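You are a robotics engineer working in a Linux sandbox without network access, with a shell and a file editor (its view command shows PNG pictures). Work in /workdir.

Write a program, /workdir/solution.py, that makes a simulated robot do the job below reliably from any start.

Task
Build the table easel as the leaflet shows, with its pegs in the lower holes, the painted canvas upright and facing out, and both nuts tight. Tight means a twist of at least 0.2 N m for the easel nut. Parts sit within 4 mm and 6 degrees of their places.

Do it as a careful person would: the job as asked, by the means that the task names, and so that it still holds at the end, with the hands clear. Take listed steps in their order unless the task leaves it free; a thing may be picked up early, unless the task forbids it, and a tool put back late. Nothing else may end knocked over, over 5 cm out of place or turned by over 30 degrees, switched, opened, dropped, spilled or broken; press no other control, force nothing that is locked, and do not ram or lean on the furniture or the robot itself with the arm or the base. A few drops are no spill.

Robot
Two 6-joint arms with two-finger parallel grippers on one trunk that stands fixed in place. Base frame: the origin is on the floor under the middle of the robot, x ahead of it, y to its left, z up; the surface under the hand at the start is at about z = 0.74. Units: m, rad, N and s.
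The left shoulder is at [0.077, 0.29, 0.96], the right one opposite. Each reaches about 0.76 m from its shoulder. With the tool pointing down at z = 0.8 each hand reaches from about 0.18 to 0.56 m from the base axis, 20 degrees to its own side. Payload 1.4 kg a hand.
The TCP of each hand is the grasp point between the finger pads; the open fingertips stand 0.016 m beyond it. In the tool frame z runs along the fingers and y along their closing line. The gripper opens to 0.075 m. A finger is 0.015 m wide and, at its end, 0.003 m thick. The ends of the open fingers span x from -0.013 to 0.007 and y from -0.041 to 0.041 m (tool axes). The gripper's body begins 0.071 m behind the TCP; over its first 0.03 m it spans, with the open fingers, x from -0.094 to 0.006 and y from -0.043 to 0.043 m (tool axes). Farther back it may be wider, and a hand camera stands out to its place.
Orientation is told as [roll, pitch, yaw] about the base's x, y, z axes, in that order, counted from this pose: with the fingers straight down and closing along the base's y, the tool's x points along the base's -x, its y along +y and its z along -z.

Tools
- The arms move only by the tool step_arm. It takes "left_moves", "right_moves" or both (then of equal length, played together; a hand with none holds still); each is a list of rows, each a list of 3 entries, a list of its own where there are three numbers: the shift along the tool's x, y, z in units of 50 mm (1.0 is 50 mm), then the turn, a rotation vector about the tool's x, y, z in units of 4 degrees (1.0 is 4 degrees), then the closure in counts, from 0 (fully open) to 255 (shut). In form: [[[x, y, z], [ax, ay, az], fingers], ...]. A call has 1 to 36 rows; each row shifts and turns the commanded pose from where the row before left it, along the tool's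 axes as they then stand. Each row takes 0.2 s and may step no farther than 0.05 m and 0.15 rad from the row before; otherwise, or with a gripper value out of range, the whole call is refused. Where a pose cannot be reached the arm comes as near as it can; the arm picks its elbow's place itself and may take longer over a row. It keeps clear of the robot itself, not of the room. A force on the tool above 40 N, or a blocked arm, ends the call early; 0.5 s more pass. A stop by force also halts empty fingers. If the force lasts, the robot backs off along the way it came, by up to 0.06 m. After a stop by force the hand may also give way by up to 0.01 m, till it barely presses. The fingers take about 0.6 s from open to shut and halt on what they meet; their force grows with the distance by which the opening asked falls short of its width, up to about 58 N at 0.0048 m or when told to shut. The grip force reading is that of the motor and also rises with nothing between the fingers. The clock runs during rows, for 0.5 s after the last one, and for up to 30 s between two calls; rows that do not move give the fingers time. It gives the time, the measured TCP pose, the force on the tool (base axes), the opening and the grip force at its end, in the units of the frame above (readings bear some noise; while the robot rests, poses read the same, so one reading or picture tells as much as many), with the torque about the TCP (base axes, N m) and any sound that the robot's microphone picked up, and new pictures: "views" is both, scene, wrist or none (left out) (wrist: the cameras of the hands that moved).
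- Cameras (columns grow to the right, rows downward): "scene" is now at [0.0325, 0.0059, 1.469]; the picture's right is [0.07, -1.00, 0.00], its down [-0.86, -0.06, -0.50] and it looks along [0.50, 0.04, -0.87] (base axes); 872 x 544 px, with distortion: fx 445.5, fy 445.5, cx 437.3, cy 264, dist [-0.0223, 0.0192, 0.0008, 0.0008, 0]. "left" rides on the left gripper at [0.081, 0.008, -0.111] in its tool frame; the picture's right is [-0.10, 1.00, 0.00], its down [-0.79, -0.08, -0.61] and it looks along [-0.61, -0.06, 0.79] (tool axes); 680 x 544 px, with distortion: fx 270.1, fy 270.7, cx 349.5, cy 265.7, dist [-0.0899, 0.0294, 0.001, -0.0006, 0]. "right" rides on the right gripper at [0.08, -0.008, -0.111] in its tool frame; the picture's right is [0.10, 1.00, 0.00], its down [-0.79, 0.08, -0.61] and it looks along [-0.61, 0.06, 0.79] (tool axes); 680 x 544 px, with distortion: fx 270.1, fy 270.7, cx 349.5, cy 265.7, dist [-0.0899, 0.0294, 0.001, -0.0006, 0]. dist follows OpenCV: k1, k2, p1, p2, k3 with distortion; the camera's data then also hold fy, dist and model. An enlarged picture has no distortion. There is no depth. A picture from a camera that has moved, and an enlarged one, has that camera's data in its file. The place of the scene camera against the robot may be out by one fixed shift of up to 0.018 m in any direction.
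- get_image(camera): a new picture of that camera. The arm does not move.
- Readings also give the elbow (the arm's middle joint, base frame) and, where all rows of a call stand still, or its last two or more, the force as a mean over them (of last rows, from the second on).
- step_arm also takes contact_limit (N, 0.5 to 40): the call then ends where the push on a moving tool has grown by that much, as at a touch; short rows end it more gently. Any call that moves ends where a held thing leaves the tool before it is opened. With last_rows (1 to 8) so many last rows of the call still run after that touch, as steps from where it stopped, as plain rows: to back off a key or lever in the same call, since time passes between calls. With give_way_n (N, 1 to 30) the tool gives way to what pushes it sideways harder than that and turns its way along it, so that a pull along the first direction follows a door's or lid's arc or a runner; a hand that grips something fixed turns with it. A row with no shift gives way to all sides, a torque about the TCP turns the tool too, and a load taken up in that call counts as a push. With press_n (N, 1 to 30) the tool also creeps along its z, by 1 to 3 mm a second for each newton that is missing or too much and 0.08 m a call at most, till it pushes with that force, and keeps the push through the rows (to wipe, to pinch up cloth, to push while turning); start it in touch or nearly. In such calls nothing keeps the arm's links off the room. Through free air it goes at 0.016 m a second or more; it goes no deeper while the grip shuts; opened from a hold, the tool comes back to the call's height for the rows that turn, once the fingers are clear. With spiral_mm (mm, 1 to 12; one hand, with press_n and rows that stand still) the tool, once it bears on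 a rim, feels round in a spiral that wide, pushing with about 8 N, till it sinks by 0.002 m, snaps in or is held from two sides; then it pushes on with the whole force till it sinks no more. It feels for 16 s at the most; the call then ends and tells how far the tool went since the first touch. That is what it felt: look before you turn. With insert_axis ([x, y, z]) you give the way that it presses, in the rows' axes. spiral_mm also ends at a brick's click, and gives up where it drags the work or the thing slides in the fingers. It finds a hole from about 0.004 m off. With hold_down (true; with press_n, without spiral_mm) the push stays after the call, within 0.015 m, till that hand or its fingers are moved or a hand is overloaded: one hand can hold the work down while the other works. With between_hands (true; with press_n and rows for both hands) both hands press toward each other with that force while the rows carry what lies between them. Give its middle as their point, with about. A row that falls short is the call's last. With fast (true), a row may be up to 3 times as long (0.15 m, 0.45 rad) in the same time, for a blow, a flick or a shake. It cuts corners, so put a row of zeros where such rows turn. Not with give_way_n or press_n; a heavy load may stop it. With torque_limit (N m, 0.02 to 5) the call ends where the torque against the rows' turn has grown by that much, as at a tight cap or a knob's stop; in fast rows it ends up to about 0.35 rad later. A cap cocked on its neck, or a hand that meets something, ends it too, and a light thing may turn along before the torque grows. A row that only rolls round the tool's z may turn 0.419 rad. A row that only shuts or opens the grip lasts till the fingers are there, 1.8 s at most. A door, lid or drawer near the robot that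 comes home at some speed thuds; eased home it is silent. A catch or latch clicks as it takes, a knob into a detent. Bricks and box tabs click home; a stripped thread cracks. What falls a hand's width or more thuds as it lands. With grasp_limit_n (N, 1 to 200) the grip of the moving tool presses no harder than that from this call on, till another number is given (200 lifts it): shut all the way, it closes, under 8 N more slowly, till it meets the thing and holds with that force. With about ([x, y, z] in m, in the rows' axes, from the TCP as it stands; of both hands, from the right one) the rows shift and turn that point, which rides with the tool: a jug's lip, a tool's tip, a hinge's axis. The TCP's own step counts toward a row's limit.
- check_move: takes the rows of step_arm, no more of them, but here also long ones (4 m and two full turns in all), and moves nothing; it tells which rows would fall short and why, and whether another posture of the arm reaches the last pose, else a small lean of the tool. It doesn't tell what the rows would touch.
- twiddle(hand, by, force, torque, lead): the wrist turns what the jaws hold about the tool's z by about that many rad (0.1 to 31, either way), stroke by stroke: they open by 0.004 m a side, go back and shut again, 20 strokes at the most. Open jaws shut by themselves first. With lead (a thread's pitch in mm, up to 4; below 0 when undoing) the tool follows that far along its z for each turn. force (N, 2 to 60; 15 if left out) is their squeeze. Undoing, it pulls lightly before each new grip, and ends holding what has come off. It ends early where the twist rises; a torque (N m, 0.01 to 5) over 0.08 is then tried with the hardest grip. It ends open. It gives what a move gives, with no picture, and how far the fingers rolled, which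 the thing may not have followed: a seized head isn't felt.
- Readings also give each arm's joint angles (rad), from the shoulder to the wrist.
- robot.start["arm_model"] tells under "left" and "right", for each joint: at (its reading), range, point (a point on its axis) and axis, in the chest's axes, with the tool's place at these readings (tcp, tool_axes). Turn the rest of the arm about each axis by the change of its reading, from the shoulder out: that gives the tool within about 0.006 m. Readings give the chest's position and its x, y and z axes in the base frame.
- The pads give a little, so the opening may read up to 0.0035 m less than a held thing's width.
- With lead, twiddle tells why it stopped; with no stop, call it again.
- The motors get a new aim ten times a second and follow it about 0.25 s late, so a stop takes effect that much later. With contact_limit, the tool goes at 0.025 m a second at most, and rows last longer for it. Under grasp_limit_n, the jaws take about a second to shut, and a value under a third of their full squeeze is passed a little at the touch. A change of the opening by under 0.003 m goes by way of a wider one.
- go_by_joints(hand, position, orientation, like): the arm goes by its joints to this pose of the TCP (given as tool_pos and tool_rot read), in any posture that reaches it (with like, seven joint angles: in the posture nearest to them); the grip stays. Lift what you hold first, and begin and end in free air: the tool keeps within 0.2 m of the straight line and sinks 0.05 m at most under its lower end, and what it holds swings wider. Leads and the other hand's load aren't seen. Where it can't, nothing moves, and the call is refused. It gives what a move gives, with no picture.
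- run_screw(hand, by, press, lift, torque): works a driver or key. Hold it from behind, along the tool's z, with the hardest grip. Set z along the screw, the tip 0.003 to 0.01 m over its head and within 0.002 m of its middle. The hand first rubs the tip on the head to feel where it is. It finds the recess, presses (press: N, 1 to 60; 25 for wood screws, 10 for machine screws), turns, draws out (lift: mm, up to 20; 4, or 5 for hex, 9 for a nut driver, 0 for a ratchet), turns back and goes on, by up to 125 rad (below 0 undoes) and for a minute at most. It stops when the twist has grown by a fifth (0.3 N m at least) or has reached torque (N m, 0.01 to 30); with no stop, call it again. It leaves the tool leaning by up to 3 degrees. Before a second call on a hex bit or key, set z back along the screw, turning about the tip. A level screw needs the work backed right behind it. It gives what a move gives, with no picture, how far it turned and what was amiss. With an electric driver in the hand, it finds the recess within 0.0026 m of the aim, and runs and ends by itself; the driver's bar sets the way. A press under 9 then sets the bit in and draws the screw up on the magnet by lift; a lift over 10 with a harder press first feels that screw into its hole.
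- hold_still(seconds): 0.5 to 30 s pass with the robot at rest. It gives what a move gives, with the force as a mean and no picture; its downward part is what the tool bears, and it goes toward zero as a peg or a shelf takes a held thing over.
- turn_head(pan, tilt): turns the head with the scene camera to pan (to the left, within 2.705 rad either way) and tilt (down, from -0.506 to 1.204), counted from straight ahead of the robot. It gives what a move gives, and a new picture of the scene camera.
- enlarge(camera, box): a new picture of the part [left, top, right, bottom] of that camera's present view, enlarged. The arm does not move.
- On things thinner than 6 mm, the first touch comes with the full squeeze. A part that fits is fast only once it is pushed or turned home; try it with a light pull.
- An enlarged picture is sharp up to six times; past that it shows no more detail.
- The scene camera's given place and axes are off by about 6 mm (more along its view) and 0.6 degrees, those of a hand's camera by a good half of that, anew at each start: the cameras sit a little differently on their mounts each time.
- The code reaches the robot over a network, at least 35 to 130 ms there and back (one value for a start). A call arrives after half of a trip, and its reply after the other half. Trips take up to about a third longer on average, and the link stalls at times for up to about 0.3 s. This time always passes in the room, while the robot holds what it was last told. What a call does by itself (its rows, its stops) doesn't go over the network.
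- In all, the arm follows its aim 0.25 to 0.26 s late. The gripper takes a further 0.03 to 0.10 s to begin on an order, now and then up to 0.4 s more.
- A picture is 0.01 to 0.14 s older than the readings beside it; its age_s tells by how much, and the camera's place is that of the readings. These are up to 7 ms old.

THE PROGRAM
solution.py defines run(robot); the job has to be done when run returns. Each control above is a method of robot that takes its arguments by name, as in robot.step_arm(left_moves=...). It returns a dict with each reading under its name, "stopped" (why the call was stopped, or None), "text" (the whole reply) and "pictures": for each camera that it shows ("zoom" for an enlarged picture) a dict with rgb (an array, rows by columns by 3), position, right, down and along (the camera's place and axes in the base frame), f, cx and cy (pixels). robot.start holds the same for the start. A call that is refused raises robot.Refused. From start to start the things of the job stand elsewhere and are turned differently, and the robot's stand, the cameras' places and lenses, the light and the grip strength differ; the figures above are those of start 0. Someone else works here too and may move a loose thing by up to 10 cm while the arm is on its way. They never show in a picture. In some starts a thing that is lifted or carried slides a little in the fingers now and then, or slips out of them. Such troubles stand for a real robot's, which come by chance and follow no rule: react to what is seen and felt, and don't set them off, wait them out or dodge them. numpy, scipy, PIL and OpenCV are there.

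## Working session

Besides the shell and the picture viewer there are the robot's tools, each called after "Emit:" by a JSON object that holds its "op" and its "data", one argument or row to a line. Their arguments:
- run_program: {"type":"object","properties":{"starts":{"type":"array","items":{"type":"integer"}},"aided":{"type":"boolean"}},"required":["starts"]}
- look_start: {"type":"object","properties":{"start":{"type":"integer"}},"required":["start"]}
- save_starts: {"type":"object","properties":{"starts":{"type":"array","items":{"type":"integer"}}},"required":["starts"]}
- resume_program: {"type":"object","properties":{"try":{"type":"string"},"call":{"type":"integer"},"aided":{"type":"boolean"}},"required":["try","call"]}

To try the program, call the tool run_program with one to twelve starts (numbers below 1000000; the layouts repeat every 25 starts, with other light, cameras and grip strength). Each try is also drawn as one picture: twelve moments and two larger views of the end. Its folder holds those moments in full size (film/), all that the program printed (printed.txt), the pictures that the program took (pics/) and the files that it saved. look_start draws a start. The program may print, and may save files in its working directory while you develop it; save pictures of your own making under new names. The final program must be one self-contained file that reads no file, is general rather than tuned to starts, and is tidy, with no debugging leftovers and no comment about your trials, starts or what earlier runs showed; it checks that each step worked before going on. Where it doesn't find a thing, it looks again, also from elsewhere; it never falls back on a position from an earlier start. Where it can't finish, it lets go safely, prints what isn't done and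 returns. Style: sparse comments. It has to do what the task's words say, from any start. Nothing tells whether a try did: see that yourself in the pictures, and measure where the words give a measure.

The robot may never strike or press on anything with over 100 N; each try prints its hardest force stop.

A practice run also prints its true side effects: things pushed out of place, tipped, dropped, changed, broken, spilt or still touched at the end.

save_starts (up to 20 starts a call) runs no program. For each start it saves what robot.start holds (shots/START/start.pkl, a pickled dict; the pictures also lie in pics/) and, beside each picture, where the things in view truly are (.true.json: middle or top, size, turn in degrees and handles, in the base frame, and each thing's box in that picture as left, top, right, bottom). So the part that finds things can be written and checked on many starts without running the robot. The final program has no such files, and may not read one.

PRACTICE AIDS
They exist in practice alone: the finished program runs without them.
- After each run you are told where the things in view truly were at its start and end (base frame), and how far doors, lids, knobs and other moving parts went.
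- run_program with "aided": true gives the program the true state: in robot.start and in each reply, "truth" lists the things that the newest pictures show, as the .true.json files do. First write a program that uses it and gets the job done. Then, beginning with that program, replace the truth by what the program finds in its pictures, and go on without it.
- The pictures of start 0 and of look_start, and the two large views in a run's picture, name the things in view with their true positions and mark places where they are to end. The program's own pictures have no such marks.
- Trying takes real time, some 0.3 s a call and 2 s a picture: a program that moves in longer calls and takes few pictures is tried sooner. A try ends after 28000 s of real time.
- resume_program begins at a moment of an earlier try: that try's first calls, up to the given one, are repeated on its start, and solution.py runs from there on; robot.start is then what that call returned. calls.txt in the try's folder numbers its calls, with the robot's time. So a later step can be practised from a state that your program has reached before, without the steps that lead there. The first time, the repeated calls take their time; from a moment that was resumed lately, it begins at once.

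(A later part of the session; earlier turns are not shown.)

```bash
cd /workdir/dev; cat plan.py
```

```text
import copy
import heapq
import itertools
from bench import *

FINGERTIP = (-0.003, 0, 0.016)
PADDING = np.r_[np.tile((0.016 - FINGER[:, 2]) * 0.035, 2), np.full(len(PALM), 0.004)]
NEVER = math.inf
PLATE = (SAME, Shape([(-300, 170, -431, 431, 788, 860)]))


class Grasp:
    """A tool pose T in a part's frame that has the point (mm) between the pads, depth mm along the fingers."""

    def __init__(self, point, close, down, tilt, width, cost=0., depth=16., spare=14.):
        R = np.array([np.cross(close, down), close, down]).T @ ry(math.radians(tilt))
        self.T = pose(R, np.array(point) / 1000 - R @ (FINGERTIP[0], 0, depth / 1000))
        self.width, self.open, self.cost = width / 1000, (width + spare * (width > 0)) / 1000, cost + (tilt / 60) ** 2
        self.final, self.skew, self.slant = self, 0., 0.

    def aslant(self, axis, degrees):
        """This grasp leant about a bar's length, the lower fingertip as high as before; good for a short carry."""
        other = copy.copy(self)
        other.final, other.slant = other, abs(math.radians(degrees))
        tip = shift(*apply(self.T, FINGERTIP))
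        other.T = shift(z=0.3 * self.width * other.slant) @ tip @ pose(rot(math.radians(degrees) * axis)) @ inv(tip) @ self.T
        other.cost = self.cost + 5 * other.slant
        return other

    def askew(self, pivot, turn, wider):
        """This grasp turned about a point (mm): a pinch that lines the part up with the pads once it is free."""
        other = copy.copy(self)
        other.skew = math.radians(np.linalg.norm(turn))
        other.T = mm(*pivot) @ pose(rot(np.radians(turn))) @ inv(mm(*pivot)) @ self.T
        other.open, other.cost = self.open + wider / 1000, self.cost + 3 * other.skew
        return other


def from_above(spots, close, width, low, tilts=(0, 15, 30, 40, 50, 60)):
    return [Grasp((x, y, low + 7 * abs(math.sin(math.radians(a)))), c * close, -EZ, a, width, cost)
            for x, y, cost in spots for c in (1, -1) for a in sorted({s * a for a in tilts for s in (1, -1)})]


def both_sides(spots, y=0.):
    return list(dict.fromkeys((s * x, y, cost) for x, cost in spots for s in (1, -1)))


GRASPS = {
    'rail': from_above(both_sides([(0, 0), (28, 0.2), (88, 0.8)]), EY, 30, 4),
    'foot': from_above([(0, 30, 0), (0, -30, 0.8), (0, -52, 1.2), (0, 96, 0.6)], EX, 32, 4),
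    'ledge': from_above(both_sides([(0, 0), (30, 0.2), (55, 0.4), (68, 0.5), (79, 0.6), (89, 0.8)], -9), EY, 46, 2.5, (0, 15, 30, 40, 46, 53, 60)),
    'head': from_above(both_sides([(0, 0), (25, 0.2), (50, 0.5), (74, 0.9)], -8), EY, 44, 4.5),
    'nut': [g for a in np.arange(0, 3.1, np.pi / 12) for g in from_above([(0, 0, 0)], rz(a) @ EY, 25.7, 3.5, (0, 12, 24, 36, 46, 53))],
    'upright': [Grasp((0, 0, z), c * EX, d * EY, a, 18, abs(z - 95) / 100, 7) for z in (75, 95, 120, 145) for c in (1, -1) for d in (1, -1)
                for a in range(-40, 41, 10)]
    + [Grasp((0, 0, z), c * EX, d * EY, 0, 18, 1.5, 12.5) for z in (75, 110, 145) for c in (1, -1) for d in (1, -1)],
    'peg': from_above([(0, -10, 0), (0, -13, 0.2)], EX, 13, -3.2, (0, 15, 25, 35, 42, 50)),
    'canvas': [Grasp((x, 0, 114), c * EY, -EZ, a, 14, abs(x) / 100, 8, 10) for x in (-84, -30, -15, 0, 15, 30, 84) for c in (1, -1)
               for a in range(-70, 71, 10)],
}
ASLANT = {kind: [g.aslant(axis, s * a) for g in GRASPS[kind] for a in angles for s in (1, -1)]
          for kind, axis, angles in (('rail', EX, (8, 15)), ('foot', EY, (8, 15)), ('ledge', EX, (5, 9)), ('head', EX, (7, 13)))}
PRESSES = [g for a in np.arange(0, 3.1, np.pi / 6)
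           for g in from_above([(0, 60.8, 0), (0, 40, 0.1), (0, 24, 0.3), (0, 92, 0.7), (0, -45, 0.5)], rz(a) @ EY, 0, 18, (0, 15, 30, 45))]
PINCHES = {g: [g.askew((0, 0, 117), b * EX, 8 + b * 0.35) for b in (8, 16, 24, 32, 38, 44, 50)] for g in GRASPS['canvas']}


class Room:
    """What an arm has to keep clear of: solids and, if given, the other arm's balls."""

    def __init__(self, arm, solids, other=None):
        self.arm, self.solids, self.other = arm, list(solids), other

    def gap(self, q, opening, load=None, limit=0.04):
        """The least distance of the arm, and of the balls that it carries, from the room and from itself."""
        arm, own = self.arm, hand_balls(opening)
        own[:, 3] += PADDING
        own = own if load is None else np.vstack([own, load])
        hand = moved(arm.pose(q), own)
        links = moved(arm.base.T, link_balls(arm.side, q)) + (0, 0, 0, 0.006)
        balls = np.vstack([hand, links])
        least = ball_gap(hand, links[:12], clearance(balls, self.solids, limit))
        if hand[:, 0].min() < 0.26:
            least = clearance(np.vstack([moved(fk(arm.side, q - arm.zero.q), own), links[10:]]), [PLATE], least, 0)
        return least if self.other is None else ball_gap(balls, self.other, least + 0.008) - 0.008

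    def cost(self, T, opening, load=None, least=0.0012):
        """How awkward a tool pose is."""
        q = self.arm.solve(T, 0.035)
        if q is None:
            return NEVER
        gap = self.gap(q, opening, load, 0.004)
        if gap < least:
            return NEVER
        margin = min((q - LOW).min(), (HIGH - q).min(), (q[2] + 1.33) * 0.4)
        return 0.04 / margin + max(0, 0.003 - gap) * 300

    def way_out(self, T, opening, load=None, far=0.045, ways=None):
        """A pose that the tool can back off to in a straight line, or None."""
        for way in ways or (unit(EZ - T[:3, 2]), EZ, -T[:3, 2], unit(0.4 * EZ - T[:3, 2] * (1, 1, 0))):
            if all(self.cost(shift(*way * far * k) @ T, opening, load, least) < NEVER for k, least in ((1, 0.0035), (0.6, 0.001), (0.3, 0.001))):
                return shift(*way * far) @ T
        return None

    def route(self, start, goal, opening, load=None):
        """Joint angles that lead from start to goal with room to spare, or None."""
        ends = [(q, self.gap(q, opening, load)) for q in (start, goal)]
        for room, tries in ((0.028, 60), (0.016, 200), (0.009, 500)):
            def spare(q):
                need = min([room] + [g - max(0.001, 0.3 * g) + 140 * room ** 2 * np.abs(q - end) @ LEVER for end, g in ends])
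                return self.gap(q, opening, load, 0.07) - need

            if found := self.explore(start, goal, spare, tries):
                return found
        return None

    def explore(self, start, goal, spare, tries):
        """Grows a tree of moves from either end, first straight back and up, till the two meet."""
        def free(a, b):
            length, at = np.abs(b - a) @ LEVER, 0.
            while at < length:
                room = spare(a + (b - a) * at / length)
                if room < 0:
                    return False
                at += max(room, 0.004) + 0.004
            return True

        if free(start, goal):
            return [start, goal]
        rng = np.random.default_rng(tries)
        trees = [[(start, None)], [(goal, None)]]
        low, high = np.maximum(LOW + 0.1, (-1.7, -0.9, -1.2, -2.6, -9, -9)), np.minimum(HIGH - 0.1, (1.7, 1.2, 9, 9, 9, 9))
        for k in range(tries):
            grown, other = trees[k % 2], trees[1 - k % 2]
            near = grown[-1] if k < 16 else grown[rng.integers(len(grown))]
            T = self.arm.pose(near[0])
            if k < 16 or k % 8 < 2:
                aim = self.arm.solve(shift(*0.05 * unit(EZ - T[:3, 2] + rng.normal(0, 0.4, 3))) @ T)
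            else:
                aim = near[0] + rng.normal(0, 0.25, 6) + (0, -0.25, 0, 0, 0, 0) if k % 8 < 6 else rng.uniform(low, high)
            if aim is None:
                continue
            aim = np.clip(aim, np.minimum(low, grown[0][0]), np.maximum(high, grown[0][0]))
            near = min(grown, key=lambda n: np.abs(n[0] - aim) @ LEVER)
            aim = near[0] + (aim - near[0]) * min(1, 0.3 / (np.abs(aim - near[0]) @ LEVER + 1e-9))
            if spare(aim) < 0 or not free(near[0], aim):
                continue
            grown.append((aim, near))
            meet = min(other, key=lambda n: np.abs(n[0] - aim) @ LEVER)
            if all(spare(aim + (meet[0] - aim) * t) > 0 for t in (0.5, 0.25, 0.75)) and free(aim, meet[0]):
                halves = [[], []]
                for half, node in ((halves[k % 2], grown[-1]), (halves[1 - k % 2], meet)):
                    while node:
                        half.append(node[0])
                        node = node[1]
                return self.shortened(halves[0][::-1] + halves[1], free)
        return None

    @staticmethod
    def shortened(path, free):
        for _ in range(3):
            dense = [q for a, b in zip(path, path[1:]) for q in (a, (2 * a + b) / 3, (a + 2 * b) / 3)] + path[-1:]
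            path, k = dense[:1], 0
            while k < len(dense) - 1:
                k = next((j for j in range(len(dense) - 1, k + 1, -1) if free(dense[k], dense[j])), k + 1)
                path.append(dense[k])
            path = path[::-1]
        return path[::-1]


def carried(kind, T):
    """The balls of a part that the tool holds at T in the part's frame."""
    return moved(inv(T), SKIN[kind])


FEET = [mm(x, -60.8) for x in (60, -60)]
FLOOR = SOCKET @ mm(z=4.6)
MIDDLE = mm(0, -60.8) @ FLOOR
TILT = 0.075
HALF_TURN = pose(rz(np.pi))


class Slot:
    """A part's place T in the easel's frame, the slots that it goes on, and the shifts (mm, own axes) by which it comes there.

    The part meets them at its point key, mouth mm before it is home."""

    def __init__(self, kind, T, shifts, on=(), key=(0, 0, 0), mouth=0., span=0.1, turns=(SAME,)):
        self.kind, self.T, self.shifts, self.on, self.turns, self.part = kind, T, [mm(*s) for s in shifts], on, turns, None
        self.key, self.mouth, self.span = mm(*key) @ pose(rx(np.pi / 2 * (kind == 'peg'))), mouth / 1000, span

    def cost(self, room, easel, T, opening):
        """How awkward it is to put the part in with the tool at T in its frame."""
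        W = easel @ self.T
        far = -math.copysign(0.06, T[0, 3])
        tilted = [shift(far, 0, self.mouth + 0.004) @ pose(ry(math.copysign(TILT, far))) @ shift(-far)] * (len(self.on) == 2)
        if any(room.arm.solve(W @ s @ T, 0.035) is None for s in self.shifts + tilted + [SAME]):
            return NEVER
        room = Room(room.arm, room.solids + [(W, SHAPES[self.kind])], room.other)
        cost = room.cost(W @ T, opening)
        if cost == NEVER or room.way_out(W @ T, opening, far=0.03) is None:
            return NEVER
        room.solids.pop()
        return max([cost] + [room.cost(W @ s @ T, opening - 0.008) for s in self.shifts])

    def best_turn(self, room, easel, T, opening):
        return min(self.turns, key=lambda turn: self.cost(room, easel, turn @ T, opening))


class Thread(Slot):
    """A nut's place, which the tool has to be able to turn around."""

    def arc(self, room, W, T, opening):
        """The angles about the axis of W, from high to low, between which the tool can turn at T in that frame."""
        step = math.radians(10)
        fine = [all(room.cost(W @ mm(z=z) @ pose(rz(k * step)) @ T, opening, least=0.002) < NEVER for z in (12, 0)) for k in range(36)]
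        run, best = 0, (0, 0)
        for k, ok in enumerate(fine + fine):
            run = (run + 1) * ok
            best = max(best, (min(run, 21), k))
        return best[1] * step, (best[1] - max(0, best[0] - 1)) * step

    def cost(self, room, easel, T, opening):
        high, low = self.arc(room, easel @ self.T, T, opening)
        return 4 / (high - low) if high - low > 0.8 else NEVER

    def best_turn(self, room, easel, T, opening):
        return pose(rz(self.arc(room, easel @ self.T, T, opening)[0] - 0.1))


def easel_slots():
    """The steps of the leaflet."""
    either, rolls = (SAME, HALF_TURN), [pose(ry(a)) for a in np.radians(np.arange(-75, 46, 15))]
    rail = Slot('rail', SAME, [(0, 0, 30)], turns=either)
    feet = [Slot('foot', T, [(0, 0, 36), (0, 0, 18)], [rail], (0, 60.8, 9), 9, 0.11) for T in FEET]
    uprights = [Slot('upright', f.T @ FLOOR, [(0, 0, 48), (0, 0, 25)], [f], (0, 0, 0), 27.7, 0.1, either) for f in feet]
    pegs = [Slot('peg', u.T @ mm(0, -6, 62), [(0, -32, 0), (0, -14, 0)], [u], (0, 12, 0), 13, 0.07, rolls) for u in uprights]
    ledge = Slot('ledge', MIDDLE @ mm(z=68.5), [(0, 0, z) for z in (178, 150, 120, 90, 60, 30)], uprights, (0, 0, 0), 143.8, 0.17)
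    canvas = Slot('canvas', MIDDLE @ mm(0, -13, 82.5), [(0, -16, 24), (0, -6, 12)], [ledge], (0, 0, 0), 8, 0.2)
    head = Slot('head', MIDDLE @ mm(z=212.3), [(0, 0, 40), (0, 0, 18)], uprights, (0, 0, 0), 20.7, 0.16)
    nuts = [Thread('nut', u.T @ mm(z=226.4), [(0, 0, 26)], [u], (0, 0, 0), 6.6, 0.07) for u in uprights]
    return [rail, *feet, *uprights, *pegs, ledge, canvas, head, *nuts]


SITE = Shape([(-118, 118, -143, 68, 0, 60)])
RESTING = {'head': mm(z=2.6) @ pose(rx(-0.2)), 'peg': mm(z=6.5), 'upright': mm(z=6) @ LYING}


DRAGS = {'rail': [(88, 0, 18), (-88, 0, 18)], 'foot': [(0, -53, 18), (0, 100, 18)], 'ledge': [(87, -7, 13.8), (-87, -7, 13.8)],
         'head': [(74, -8, 13.8), (-74, -8, 13.8)], 'nut': [(0, 0, 14)]}


def fingertip(arm, at, slant):
    """The pose in which shut fingers, slanted away from the shoulder, touch a point from above."""
    swing, pitch, roll = slant
    R = rz(math.atan2(at[1] - 0.3 * arm.side, at[0] - 0.06) + swing) @ ry(-pitch) @ rz(roll) @ DOWN
    tips = moved(pose(R), hand_balls(0)[:2 * len(FINGER)])
    tips = tips[:, :3] - np.outer(tips[:, 3], EZ)
    return pose(R, at - tips[tips[:, 2].argmin()])


def trailed(W, shape, spot, step):
    """A part's pose after a spot on it has been drawn a short way, its far end trailing."""
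    at = apply(W, spot)
    bar = (at - apply(W, shape.centre))[:2] * 2.3
    turn = (bar[0] * step[1] - bar[1] * step[0]) / (bar @ bar) if bar @ bar > 0.002 else 0
    return shift(*at + step) @ pose(rz(turn)) @ shift(*-at) @ W


def cover(T, points):
    """The chart's cells under the outline of some points."""
    hull = cv2.convexHull(((apply(T, points)[:, :2] - Chart.LOW) / Chart.CELL)[:, ::-1].astype(np.int32))
    return cv2.fillConvexPoly(np.zeros(Chart.SIZE, np.uint8), hull, 1) > 0


def depth(mask):
    return cv2.distanceTransform(mask.astype(np.uint8), cv2.DIST_L2, 3) * Chart.CELL


class Planner(Bench):
    """Chooses the easel's site, grasps, and places to put things down."""

    def __init__(self, robot):
        super().__init__(robot)
        self.slots, self.site, self.failures, self.moves = easel_slots(), None, collections.Counter(), collections.Counter()

    @property
    def easel(self):
        return self.slots[0].part.world if self.slots[0].part else self.site

    def solids(self, but=()):
        return [t.solid for t in self.things if t not in but] + self.fixtures

    def room(self, arm, but=()):
        return Room(arm, self.solids(list(but) + [arm.held]), self.other(arm).balls())

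    def loose(self, kind=None):
        built = [s.part for s in self.slots] + self.boards
        return [t for t in self.things if t not in built and kind in (None, t.kind)]

    def built_before(self, slot, easel):
        solids = [(easel @ s.T, SHAPES[s.kind]) for s in self.slots[:self.slots.index(slot)]]
        return solids + [t.solid for t in self.boards + self.loose('canvas') * (slot.kind != 'canvas')] + self.fixtures

    def endings(self, slot, easel, beside=()):
        """The cost of putting a slot's part in, for each arm and grasp that can."""
        found = {}
        for arm in self.arms:
            room = Room(arm, self.built_before(slot, easel) + [t.solid for t in beside])
            costs = {}
            for grasp in GRASPS[slot.kind]:
                key = round(grasp.T[2, 0], 3) if slot.kind == 'nut' else grasp
                if key not in costs:
                    costs[key] = min(slot.cost(room, easel, turn @ grasp.T, grasp.open - 0.004) for turn in slot.turns)
                if costs[key] < NEVER:
                    found[arm, grasp] = costs[key] + grasp.cost
        return found

    def holds(self, kind, W, pairs, but=(), enough=999, more=()):
        """The cost of taking a part from W, or of putting it there, for those of the arms and grasps that can."""
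        found, around = {}, self.solids(but) + list(more)
        for arm in self.arms:
            grasps = [g for a, final in pairs if a is arm for g in [final] + PINCHES.get(final, [])]
            tools = W @ np.reshape([g.T for g in grasps], (-1, 4, 4))
            room = Room(arm, around + [(W, SHAPES[kind])])
            for k in np.flatnonzero((strain(arm.side, inv(arm.base.T) @ tools, 0.02) < NEVER) & (tools[:, 2, 2] < -0.2)):
                grasp, T = grasps[k], tools[k]
                cost = room.cost(T, grasp.open)
                if cost < NEVER and room.way_out(T, grasp.open) is not None and self.lift(Room(arm, around), kind, W, grasp) is not None:
                    found[arm, grasp] = cost + grasp.cost - grasp.final.cost + self.failures[arm, grasp.final]
                    if len(found) >= enough:
                        return found
        return found

    @staticmethod
    def lift(room, kind, W, grasp):
        """Where the tool can go with a part that it has gripped at W, or None."""
        T = W @ grasp.T
        if kind == 'canvas':
            return next((up for up in [shift(z=0.042) @ T] if room.cost(up, grasp.width) < NEVER), None)
        for way in (EZ, unit(2 * EZ - T[:3, 2] * (1, 1, 0)), unit(EZ - 2 * T[:3, 2] * (1, 1, 0))):
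            if all(room.cost(shift(*way * far) @ T, grasp.width, carried(kind, grasp.T), least) < NEVER
                   for far, least in ((0.035, 0.003), (0.018, -0.002))):
                return shift(*way * 0.035) @ T
        return None

    def levels(self):
        """The heights of the table and of the boards, each with the distance of the chart's cells from its rim."""
        on_boards = [cover(b.world, b.shape.points) for b in self.boards]
        X = self.table.place(np.indices(Chart.SIZE).transpose(1, 2, 0))
        table = self.clear & ~on_boards[0] & ~on_boards[1] & (X[..., 0] > self.edge + 0.012)
        return [(TABLE, depth(table))] + [(TABLE + 0.006, depth(on)) for on in on_boards]

    def choose_site(self):
        """A place on the bare table where one arm has the easel's back and the other its front within easy reach."""
        inside, best = self.levels()[0][1], (NEVER, None)
        soles = np.vstack([apply(T, SKIN['foot'][::4, :3]) for T in FEET] + [SKIN['rail'][::4, :3] * 0.9])
        for turn, x, y in itertools.product(range(0, 36, 5), np.arange(0.41, 0.56, 0.01), np.arange(-0.12, 0.18, 0.01)):
            site = pose(rz(math.radians(turn)), (x, y, TABLE))
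            room = inside[self.table.cells(apply(site, soles))].min()
            cost = ((x - 0.435) / 0.04) ** 2 + ((y - 0.11) / 0.09) ** 2 + ((turn - 14 - 100 * y) / 9) ** 2
            cost += 0.04 / (min(room, 0.035) + 1e-4) + 100 * (room < 0.012)
            if cost < best[0]:
                best = min(best, (cost + 0.5 * len(self.blockers(site)), site), key=lambda b: b[0])
        return best[1]

    def places(self, part, outside):
        """Poses at which a part would lie flat and free, each with the room around it; outside the site, or else near it."""
        shape, chart = part.shape, self.table
        taken = cover(self.easel, SITE.points) & outside
        for thing in self.things:
            for hull in thing.shape.hulls[thing in self.boards:] if thing is not part else ():
                taken |= cover(thing.world, hull)
        rest = RESTING.get(part.kind, SAME)
        rest = shift(*-apply(rest, shape.centre) * (1, 1, 0)) @ rest
        outline = apply(rest, SKIN[part.kind][::3, :3])
        grid = np.stack(np.meshgrid(np.arange(0.24, 0.67, 0.01), np.arange(-0.58, 0.6, 0.01), [0]), -1).reshape(-1, 3)
        apart, found = depth(~taken), []
        for z, inside in self.levels():
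            spots = grid[np.minimum(inside, apart)[chart.cells(grid)] > 0.016]
            spots = spots[outside | (np.linalg.norm((spots - self.easel[:3, 3])[:, :2], axis=1) < 0.2)]
            for yaw in np.radians(np.arange(0, 360, 15)) if len(spots) else ():
                at = chart.cells(spots[:, None] + outline @ rz(yaw).T)
                room = np.minimum(inside[at].min(1) + 0.004, apart[at].min(1))
                found += [(r, pose(rz(yaw), p + z * EZ) @ rest) for p, r in zip(spots, room) if r > 0.01]
        return list({(*np.round(W[:2, 3] / 0.03), round(yaw_of(W), 1)): (room, W) for room, W in sorted(found, key=lambda f: f[0])}.values())

    def stopover(self, part, starts, endings):
        """The cheapest way from a start to an ending by one or two places to put the part down: its cost and first leg; or None."""
        places = self.places(part, True) if starts else []
        if not places:
            return None
        outside, places = len(places), places + self.places(part, False)
        banned = np.where((np.arange(len(places)) < outside) | (not self.to_come(part)), 0, NEVER).astype(np.float32)
        grasps = list(dict.fromkeys(GRASPS[part.kind] + [grasp for _, grasp in starts]))
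        pairs, tools = list(itertools.product(self.arms, grasps)), np.array([grasp.T for grasp in grasps])
        link = np.array([np.concatenate([strain(a.side, inv(a.base.T) @ W @ tools) for a in self.arms]) for _, W in places], np.float32)
        lying = np.array([1.2 + 0.008 / room + np.linalg.norm(W[:3, 3] - part.world[:3, 3]) for room, W in places], np.float32)
        first, last = (np.array([costs.get(pair, NEVER) for pair in pairs], np.float32) for costs in (starts, endings))
        own = np.array([grasp.cost + self.failures[arm, grasp] for arm, grasp in pairs], np.float32)
        later, sound = self.to_come(part), set()
        for stops in (1, 2):
            for _ in range(250):
                value, hops = last + own * 0.01, []
                for hop in range(stops):
                    useful = np.flatnonzero(value < NEVER)
                    onward = np.c_[link[:, useful] + value[useful], np.full(len(link), NEVER, np.float32)]
                    there = link + (lying + (0 if hop else banned) + onward.min(1) + 1.5 / ((onward < NEVER).sum(1, dtype=np.float32) + 0.1))[:, None]
                    hops.append((there.argmin(0), np.r_[useful, 0][onward.argmin(1)]))
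                    value = there.min(0) + own
                k = (value + first).argmin()
                cost, legs = value[k] + first[k], []
                if cost == NEVER:
                    break
                for place_for, pair_for in hops[::-1]:
                    legs += [(place_for[k], k), (place_for[k], pair_for[place_for[k]])]
                    k = legs[-1][1]
                for leg in set(legs) - sound:
                    if self.holds(part.kind, places[leg[0]][1], [pairs[leg[1]]], [part], more=later if leg[0] < outside else ()):
                        sound.add(leg)
                    else:
                        link[leg] = NEVER
                        lying[leg[0]] += 0.25
                        own[leg[1]] += 0.05
                if sound >= set(legs):
                    return cost, *pairs[legs[0][1]], places[legs[0][0]][1]
        return None

    def meeting(self, part, starts, endings):
        """The cheapest way from a start to an ending by a hand-over: its cost, the giver, both grasps and the part's pose; or None."""
        spots = np.random.default_rng(0).uniform((0.26, -0.25, 0.79, -2.4, -0.4), (0.5, 0.2, 1.0, -0.7, 0.4), (400, 5))
        poses = np.array([pose(rz(yaw) @ rx(lean), (x, y, z)) for x, y, z, yaw, lean in spots])
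        around, options = self.solids([part]), []
        poses = poses[[clearance(moved(W, SKIN[part.kind]), around) > 0.03 for W in poses]]
        for (giver, first), (taker, last) in itertools.product(sorted(starts, key=starts.get)[:60], endings):
            if taker is not giver and ball_gap(moved(first.final.T, hand_balls(0.03)), moved(last.T, hand_balls(0.04)), 0.04) > 0.03:
                strains = sum(strain(a.side, inv(a.base.T) @ poses @ g.T, 0.15) for a, g in ((giver, first.final), (taker, last)))
                cost = starts[giver, first] + first.final.cost + endings[taker, last] + self.failures[taker, last] + 1
                options += [(cost + strains[k], giver, first, last, poses[k]) for k in np.argsort(strains)[:12] if strains[k] < NEVER]
        for cost, giver, first, last, W in sorted(options, key=lambda o: o[0])[:400]:
            taker, q = self.other(giver), giver.solve(W @ first.final.T)
            if q is None or Room(giver, around).gap(q, 0.03) < 0.02:
                continue
            room = Room(taker, around + [(W, part.shape)], giver.balls(q, 0.03))
            if room.cost(W @ last.T, last.open) < NEVER and room.way_out(W @ last.T, last.open, far=0.06) is not None:
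                if Room(giver, room.solids, taker.balls(taker.solve(W @ last.T), 0.03)).way_out(W @ first.final.T, 0.03) is not None:
                    return cost, giver, first, last, W
        return None

    def to_come(self, part):
        """The parts of the easel that will stand by the time this part is wanted."""
        slot = self.slot_for(part)
        return [(self.easel @ s.T, SHAPES[s.kind]) for s in self.slots[:self.slots.index(slot)] if s.part is None]

    def slot_for(self, part):
        return next(s for s in self.slots if s.kind == part.kind and s.part is None)

    def starts(self, part, W=None, enough=999, more=()):
        """The grasps in which a part can be taken where it lies; aslant only where few others can."""
        found = {}
        for grasps in (GRASPS[part.kind], ASLANT.get(part.kind, [])):
            if len(found) < min(enough, 4):
                found |= self.holds(part.kind, part.world if W is None else W, [(a, g) for a in self.arms for g in grasps], [part], enough, more)
        return found

    def drag_way(self, part):
        """An arm, and the tool poses and part poses along which a fingertip draws a part to where it can be gripped; or None."""
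        around, skin = self.solids([part]), SKIN[part.kind] + (0, 0, 0.003, 0)
        least = min(0.002, clearance(moved(part.world, skin), around) - 0.001)
        inside = depth(self.clear | (depth(~cover(part.world, part.shape.points)) < 0.012))
        slants = np.radians(list(itertools.product((0, 15, -15, 30, -30, 45, -45), (30, 42, 52, 60, 66), (0, 50, -50, 90, -90))))
        steps = 0.02 * np.array([rz(a) @ EX for a in np.arange(12) * np.pi / 6])
        queue, done, order = [], set(), itertools.count()

        def cost(arm, W, spot, slant):
            return Room(arm, around + [(W, part.shape)]).cost(fingertip(arm, apply(W, spot) + 0.006 * EZ, slant), 0)

        for arm, spot in itertools.product(self.arms, np.array(DRAGS.get(part.kind, [])) / 1000):
            costs = np.array([cost(arm, part.world, spot, s) + 0.3 * s[1] for s in slants])
            for k in np.argsort(costs)[:5]:
                start = fingertip(arm, apply(part.world, spot) + 0.006 * EZ, slants[k])
                if costs[k] < NEVER and Room(arm, self.solids()).way_out(start, 0) is not None:
                    heapq.heappush(queue, (0.02 * costs[k], next(order), 0.02 * costs[k], arm, spot, k, [part.world]))
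        while queue and len(done) < 900:
            _, _, far, arm, spot, k, way = heapq.heappop(queue)
            W, at = way[-1], apply(way[-1], spot)
            cell = (arm, *spot, *np.round(at[:2] / 0.018), round(yaw_of(W) / 0.2))
            if cell in done or cost(arm, W, spot, slants[k]) == NEVER:
                continue
            done.add(cell)
            turned = [shift(*at) @ pose(rz(a)) @ shift(*-at) @ W for a in (0, 0.12, -0.12)]
            if len(way) > 2 and all(len(self.starts(part, T, 3)) > 2 for T in turned + way[-2:-1]):
                return arm, [fingertip(arm, apply(T, spot), slants[k]) for T in way], way
            for step in steps:
                T = trailed(trailed(W, part.shape, spot, step / 2), part.shape, spot, step / 2)
                balls = moved(T, skin)
                room = clearance(balls, around, 0.012)
                if room > least and inside[self.table.cells(balls)].min() > 0.004:
                    more = far + 0.032 - room + (0.4 * np.linalg.norm(apply(way[-2], spot) - at + step) if len(way) > 1 else 0)
                    more += 8 * max(0, (apply(W, part.shape.centre) - at) @ step)
                    ahead = math.hypot(*(at + step - (0.4, 0.1 * arm.side, 0))[:2])
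                    heapq.heappush(queue, (more + 0.8 * ahead, next(order), more, arm, spot, k, way + [T]))
        return None

    def blockers(self, easel):
        return [t for t in self.loose() if t.kind != 'rail' and clearance(moved(t.world, SKIN[t.kind]) + (0, 0, 0.01, 0), [(easel, SITE)]) < 0]
```

```bash
cd /workdir/dev; sed -n 303,324p job.py; cat arm.py parts.py
```

```text
            self.let_go(arm, 0.008)
            self.shaken()
            self.belief.attach(part, parent.part)
            if slot.kind == 'upright':
                part.T = part.T @ mm(z=14) @ pose(rx(-0.018)) @ mm(z=-14)
            fit = self.glance(arm, part).get(part)
            if not (fit and fit.good):
                self.belief.loosen(part, spread(3, 3), part.world @ shift(*part.shape.centre))
                if not self.watch([arm, None], [part] + [s.part for s in slot.on], part.world, 1.3 * slot.span)[0] >= {part}:
                    self.belief.attach(part, None)
                    self.unsure = True
                    raise Trouble('the %s has not stayed in its place' % part.kind)
            place = self.aim() @ inv(self.key)
            miss = offset(place, part.world)
            self.note('placed', miss)
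            if last or (np.abs(miss[:3]).max() < 0.0024 and np.abs(miss[3:] * (1, part.kind != 'peg', 1)).max() < 0.08):
                break
            self.seize(arm, part, grasp)
            self.lay_canvas(arm, slot) if slot.kind == 'canvas' else self.home(arm, 5)
        self.unsteady()
        slot.part = part
        self.belief.insist(part, parent.part, inv(parent.part.world) @ place, PLAYS[slot.kind])
import contextlib
from belief import *
from body import *
from vision import camera_pose

STIFFNESS = np.array([80, 80, 80, 10, 10, 10.])
FRICTION = np.array([4.0, 11.5, 8.5, 5.5, 5.5, 6.5]) / 1000
BACKLASH = np.array([2.4, 0.6, 0.2, 0.5, 1.2, 1.5]) / 1000
DROOP = np.array([0, 0.4, 0.5, 2, 1.3, 1.5]) / 1000
GIVE = np.array([0, 0.7, 0.6, 5, 7, 1]) / 1000
PLAY = np.diag((np.array([0.9, 0.7, 0.7, 1.0, 1.1, 1.5]) / 1000) ** 2)
LINK_MASS = np.triu(np.tile([1.47, 0.98, 0.47, 0.4, 0.75], (6, 1)), -1)
MASS = {'rail': 0.06, 'foot': 0.07, 'upright': 0.03, 'peg': 0.025, 'ledge': 0.075, 'canvas': 0.1, 'head': 0.06, 'nut': 0.04}
LEVER = np.array([0.55, 0.55, 0.45, 0.3, 0.24, 0.16])
WIDEST = 0.075


def closure(opening):
    return round(255 * (1 - min(opening, WIDEST) / WIDEST))


class Trouble(Exception):
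    pass


class Refusal(Trouble):
    pass


class Overtime(Exception):
    pass


class JointError(Frame):
    """What the joints' true angles have beyond their readings."""

    def __init__(self, arm, parent):
        super().__init__(np.eye(4), parent)
        self.arm, self.q = arm, np.zeros(6)

    def twists(self):
        _, P, A = chain(self.arm.side, self.arm.q)
        return adjoint(self.arm.base.T) @ np.vstack([np.cross(P, A).T, A.T])

    def bump(self, d):
        self.q = self.q + d
        self.arm.refresh()


class Arm:
    """Moves by true joint angles q; the commands make up for the readings' errors, friction and load."""

    def __init__(self, bench, name, start):
        self.bench, self.name, self.side = bench, name, SIDE[name]
        belief, shoulder = bench.belief, shift(0.06, 0.3 * self.side, 0.92)
        self.base = belief.add(Frame(shoulder @ pose(ry(-0.013)) @ inv(shoulder)), 0)
        self.zero = belief.add(JointError(self, self.base), 0)
        self.distrust(1)
        self.tool = belief.add(JointError(self, self.zero), PLAY)
        mount = inv(read_pose(start, name)) @ camera_pose(start['pictures'][name])
        self.camera = belief.add(Frame(mount, self.tool), spread((2.5, 2.5, 3.5), 0.25))
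        self.held, self.width, self.fingers, self.command = None, 0., 0, None
        self.slack, self.lag = np.zeros(6), {1: FRICTION.copy(), -1: -FRICTION}
        self.read = read_joints(start, name)
        self.take(start)

    def distrust(self, share):
        """Adds a share of the doubt that there is at first about the arm's mount and its joints' zeros."""
        self.bench.belief.loosen(self.base, share * spread((13, 6, 3), (0.25, 0.35, 0.1)), shift(0.06, 0.3 * self.side, 0.92))
        self.bench.belief.loosen(self.zero, share * np.diag(np.array([0.012, 0.008, 0.008, 0.05, 0.04, 0.05]) ** 2))

    def take(self, reply):
        T, q = read_pose(reply, self.name), read_joints(reply, self.name)
        here = fk(self.side, q)
        weight = np.repeat([4., 0.8], 3)
        J = jacobian(self.side, q) * weight[:, None]
        miss = np.r_[T[:3, 3] - here[:3, 3], rotvec(T[:3, :3] @ here[:3, :3].T)] * weight
        q = q + np.linalg.solve(J.T @ J + np.eye(6), J.T @ miss)
        keep = np.full(6, math.exp(-np.abs(q - self.read).max() / 0.06))
        self.bench.belief.fade(self.tool, keep, PLAY)
        self.tool.q = self.tool.q * keep
        self.slack = np.clip(self.slack - (q - self.read), -BACKLASH, BACKLASH)
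        self.read, self.opening = q, reply[self.name + '_gripper_width']
        self.force, self.angles = np.array(reply[self.name + '_wrist_force']), list(reply[self.name + '_joint angles'])
        self.refresh()

    def lagging(self):
        return np.zeros(6) if self.command is None else self.command - self.read + self.load(self.read) / STIFFNESS

    def bearing(self):
        """The joint torques with which the arm pushes on something."""
        lag = self.lagging()
        return STIFFNESS * (lag - np.clip(lag, -1.3 * FRICTION, 1.3 * FRICTION))

    def refresh(self):
        self.q = self.read + self.error(self.read + self.zero.q, self.bearing()) + self.slack
        self.tool.T = fk(self.side, self.q)

    def error(self, q, bearing=0.):
        T, P, A = chain(self.side, q)
        centres = np.array([(P[1] + P[2]) / 2, (P[2] + P[3]) / 2, P[3], P[4], apply(T, (-0.04, 0, -0.1))])
        moment = LINK_MASS @ centres - LINK_MASS.sum(1)[:, None] * P
        torque = 9.81 * (A[:, 1] * moment[:, 0] - A[:, 0] * moment[:, 1]) + self.load(q) - bearing
        return self.zero.q + self.tool.q + GIVE * torque + DROOP * np.tanh(torque / 0.05)

    def torques(self, q, force, point):
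        """The joint torques of a force at a point of the tool frame."""
        T, P, A = chain(self.side, q)
        return np.cross(A, apply(T, point) - P) @ force

    def load(self, q):
        if not self.held:
            return np.zeros(6)
        return self.torques(q, -9.81 * MASS[self.held.kind] * EZ, apply(self.held.T, self.held.shape.centre))

    @property
    def T(self):
        return self.tool.world

    def pose(self, q):
        return self.base.T @ fk(self.side, q)

    def solve(self, T, margin=0.03):
        q = ik(self.side, inv(self.base.T) @ T, margin)
        if q is not None and margin >= 0 and ((q - self.zero.q < LOW + margin) | (q - self.zero.q > HIGH - margin)).any():
            return None
        return q

    def balls(self, q=None, opening=None):
        q = self.q if q is None else q
        hand = hand_balls(self.opening if opening is None else opening)
        return np.vstack([moved(self.pose(q), hand), moved(self.base.T, link_balls(self.side, q))])

    def send(self, commands, fingers=None, **options):
        """Plays joint commands as rows, and gives the last reply."""
        self.fingers = self.fingers if fingers is None else fingers
        poses = [fk(self.side, self.command)]
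        for q in commands:
            T = fk(self.side, q)
            n = int(max(np.divide(gap(poses[-1], T), (0.048, 0.145)))) + 1
            poses += [fk(self.side, self.command + (q - self.command) * k / n) for k in range(1, n + 1)]
            self.command = q
        rows = [row_between(A, B, self.fingers) for A, B in zip(poses, poses[1:])]
        for k in range(0, len(rows), 36):
            try:
                reply = self.bench.call('step_arm', **{self.name + '_moves': rows[k:k + 36]}, **options)
            except Refusal:
                self.command = None
                raise
            if 'out of reach' in reply['text']:
                reply['stopped'] = reply['stopped'] or 'out of reach'
            if reply['stopped']:
                for arm in self.bench.arms:
                    arm.command = None
                break
        return reply

    def anchor(self, again=False):
        """Makes the command known again: where the arm stands if it is lost, else where it ought to be."""
        if self.command is None or again:
            if self.command is None:
                self.command = np.clip(self.read, LOW + 0.01, HIGH - 0.01)
            T = fk(self.side, self.command)
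            with contextlib.suppress(Refusal):
                self.bench.call('go_by_joints', hand=self.name, position=T[:3, 3].tolist(), orientation=euler_of(T), like=self.angles)

    def aims(self, path):
        """The commands that lead through true joint angles, and the way that each joint last went."""
        commands, way, at = [], np.zeros(6), self.q
        for q in path:
            turn = np.where(np.abs(q - at) > 0.0015, np.sign(q - at), 0)
            way, at = np.where(turn != 0, turn, way), np.where(turn != 0, q, at)
            lag = np.select([way > 0, way < 0], [self.lag[1], self.lag[-1]], (self.lag[1] + self.lag[-1]) / 2)
            slack = np.where(way != 0, -way * BACKLASH, self.slack)
            commands.append(np.clip(q - self.error(q) - slack + lag - self.load(q) / STIFFNESS, LOW + 0.005, HIGH - 0.005))
        return commands, way

    def follow(self, path, free=True, fingers=None):
        self.anchor()
        before, start = self.read, self.q
        commands, way = self.aims(path)
        reply = self.send(commands + commands[-1:], fingers)
        self.check(reply)
        if free:
            if len(path) > 12 or (np.abs(self.lagging() - way * FRICTION) > 0.005 + FRICTION * (1.4 - np.abs(way) * 0.7)).any():
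                self.anchor(True)
            lag, stuck = self.lagging(), np.abs(self.read - before) < 0.3 * np.abs(path[-1] - start)
            for sign in (1, -1):
                gain = np.where((way == sign) & (np.abs(lag - sign * FRICTION) < 0.016), 0.3 + 0.4 * stuck, 0)
                self.lag[sign] = self.lag[sign] + gain * (lag - self.lag[sign])
            self.slack = np.where((way != 0) & (np.abs(self.read - before) > 0.02), -way * BACKLASH, self.slack)
            self.refresh()

    def holding(self):
        return self.opening > self.width - 0.006

    def check(self, reply):
        if self.held and not self.holding():
            raise Trouble('the %s slipped out of the fingers' % self.held.kind)
        if reply['stopped']:
            raise Trouble('the %s arm was stopped: %s' % (self.name, reply['stopped']))
        return reply

    def travel(self, route, fingers=None):
        path = []
        for a, b in zip(route, route[1:]):
            n = int(max(np.abs(b - a) @ LEVER / 0.045, np.abs(b - a).sum() / 0.16)) + 2
            t = np.arange(1, n + 1) / n
            path += list(a + np.outer(0.6 * t + 0.2 - 0.2 * np.cos(np.pi * t), b - a))
        self.follow(path, True, fingers)

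    def steps(self, goal, speed=0.06, start=None):
        """True joint angles along a straight line to the goal pose, one for each row."""
        start = self.T if start is None else start
        far, turn = gap(start, goal)
        n = int(max(far / (0.2 * speed), turn / 0.08)) + 1
        return self.path([blend(start, goal, k / n) for k in range(1, n + 1)])

    def path(self, poses):
        path = [self.solve(T, -1) for T in poses]
        if any(q is None for q in path):
            raise Trouble('a move of the %s arm is out of reach' % self.name)
        return path

    def line(self, goal, speed=0.06, free=True):
        self.follow(self.steps(goal, speed), free)

    def settle(self, goal, mm_within, deg_within=0.8, tries=5, at=None):
        """Corrects till the point at (a pose in the tool frame) is within the limits, along its own axes, of where the goal puts it."""
        at = np.eye(4) if at is None else at
        for _ in range(tries + 1):
            miss = offset(goal @ at, self.T @ at)
            if (np.abs(miss[:3]) * 1000 <= mm_within).all() and (np.degrees(np.abs(miss[3:])) <= deg_within).all() or _ == tries:
                return miss
            self.line(goal)

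    def push(self, poses, force, point, moment=np.zeros(3)):
        """Leads the tool through poses while a point of it (tool frame) pushes with a force and twists with a moment."""
        self.anchor()
        path = self.path(poses)
        more = [(self.torques(q, force, point) + chain(self.side, q)[2] @ moment) * (1 / STIFFNESS + GIVE) for q in path]
        return self.check(self.send(np.add(self.aims(path)[0], more)))

    def rest(self):
        """The command under which the arm bears on nothing."""
        return self.read + (self.lag[1] + self.lag[-1]) / 2 - self.load(self.q) / STIFFNESS

    def grip(self, opening, force=200):
        """Opens to a width, or shuts with a force if that is 0."""
        self.anchor()
        self.send([self.rest()] * 2, closure(opening), grasp_limit_n=force)
        for _ in range(4):
            before = self.opening
            self.anchor()
            self.send([self.command])
            if abs(self.opening - before) < 0.0004:
                break
from geom import *

TABLE = 0.74
LEAN = rx(-math.radians(10))
SOCKET = pose(LEAN, (0, 0, 0.018))

SHAPES = {
    'rail': Shape([(-100, 100, -15, 15, 0, 18)], [(-76.5, -43.5, -15, 15, 9, 18), (43.5, 76.5, -15, 15, 9, 18)]),
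    'foot': Shape([(-16, 16, -64, 111, 0, 18)], [(-16, 16, 45.3, 76.3, 0, 9)],
                  parts=[(SOCKET, Shape([(-15, 15, -12.7, 12.7, -6, 32.3)], [(-9.5, 9.5, -6.5, 6.5, -6, 32.3)]))],
                  lines=[((-15, y, 18), (15, y, 18)) for y in (-12.9, 12.9)]),
    'upright': Shape([(-9, 9, -6, 6, 0, 212.3)], rods=[((0, 0, 212.3), (0, 0, 233), 2.8, 1)],
                     rims=[((0, y, z), EY, 3.2) for z in (62, 87) for y in (-6, 6)]),
    'peg': Shape(rods=[((0, -22.2, 0), (0, 0, 0), 6.5, 0, 1), ((0, 0, 0), (0, 12, 0), 3)]),
    'ledge': Shape([(-100, 100, -31.9, 13.9, 0, 13.8), (-100, 100, -31.9, -26, 13.8, 20.8)],
                   [(-70, -50, -6.9, 6.9, 0, 13.8), (50, 70, -6.9, 6.9, 0, 13.8)]),
    'canvas': Shape([(-90, 90, -7, 7, 0, 129)]),
    'head': Shape([(-85, 85, -29.9, 13.9, 0, 13.8), (-85, 85, -29.9, -24.1, -7, 0)], rims=[((x, 0, 13.8), EZ, 3.75) for x in (-60, 60)]),
    'nut': Shape(rods=[((0, 0, 4), (0, 0, 14), 12.75, 0, 1), ((0, 0, 0), (0, 0, 4), 8, 0)], rims=[((0, 0, 14), EZ, 3.3)]),
    'canvas board': Shape([(-120, 120, -150, 150, 0, 6)] + [(x - 11, x + 11, y - 4.5, y + 4.5, 6, 36) for x in (-51, 51) for y in (105.5, 130.5)]),
    'upright board': Shape([(-130, 130, -150, 150, 0, 6)] + [(x - 5, x + 5, -137, 76, 6, 14) for x in (-55, 55)]
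                           + [(x - 4.5, x + 4.5, 102, 142, 6, 15) for x in (-35, 35)]),
}
```

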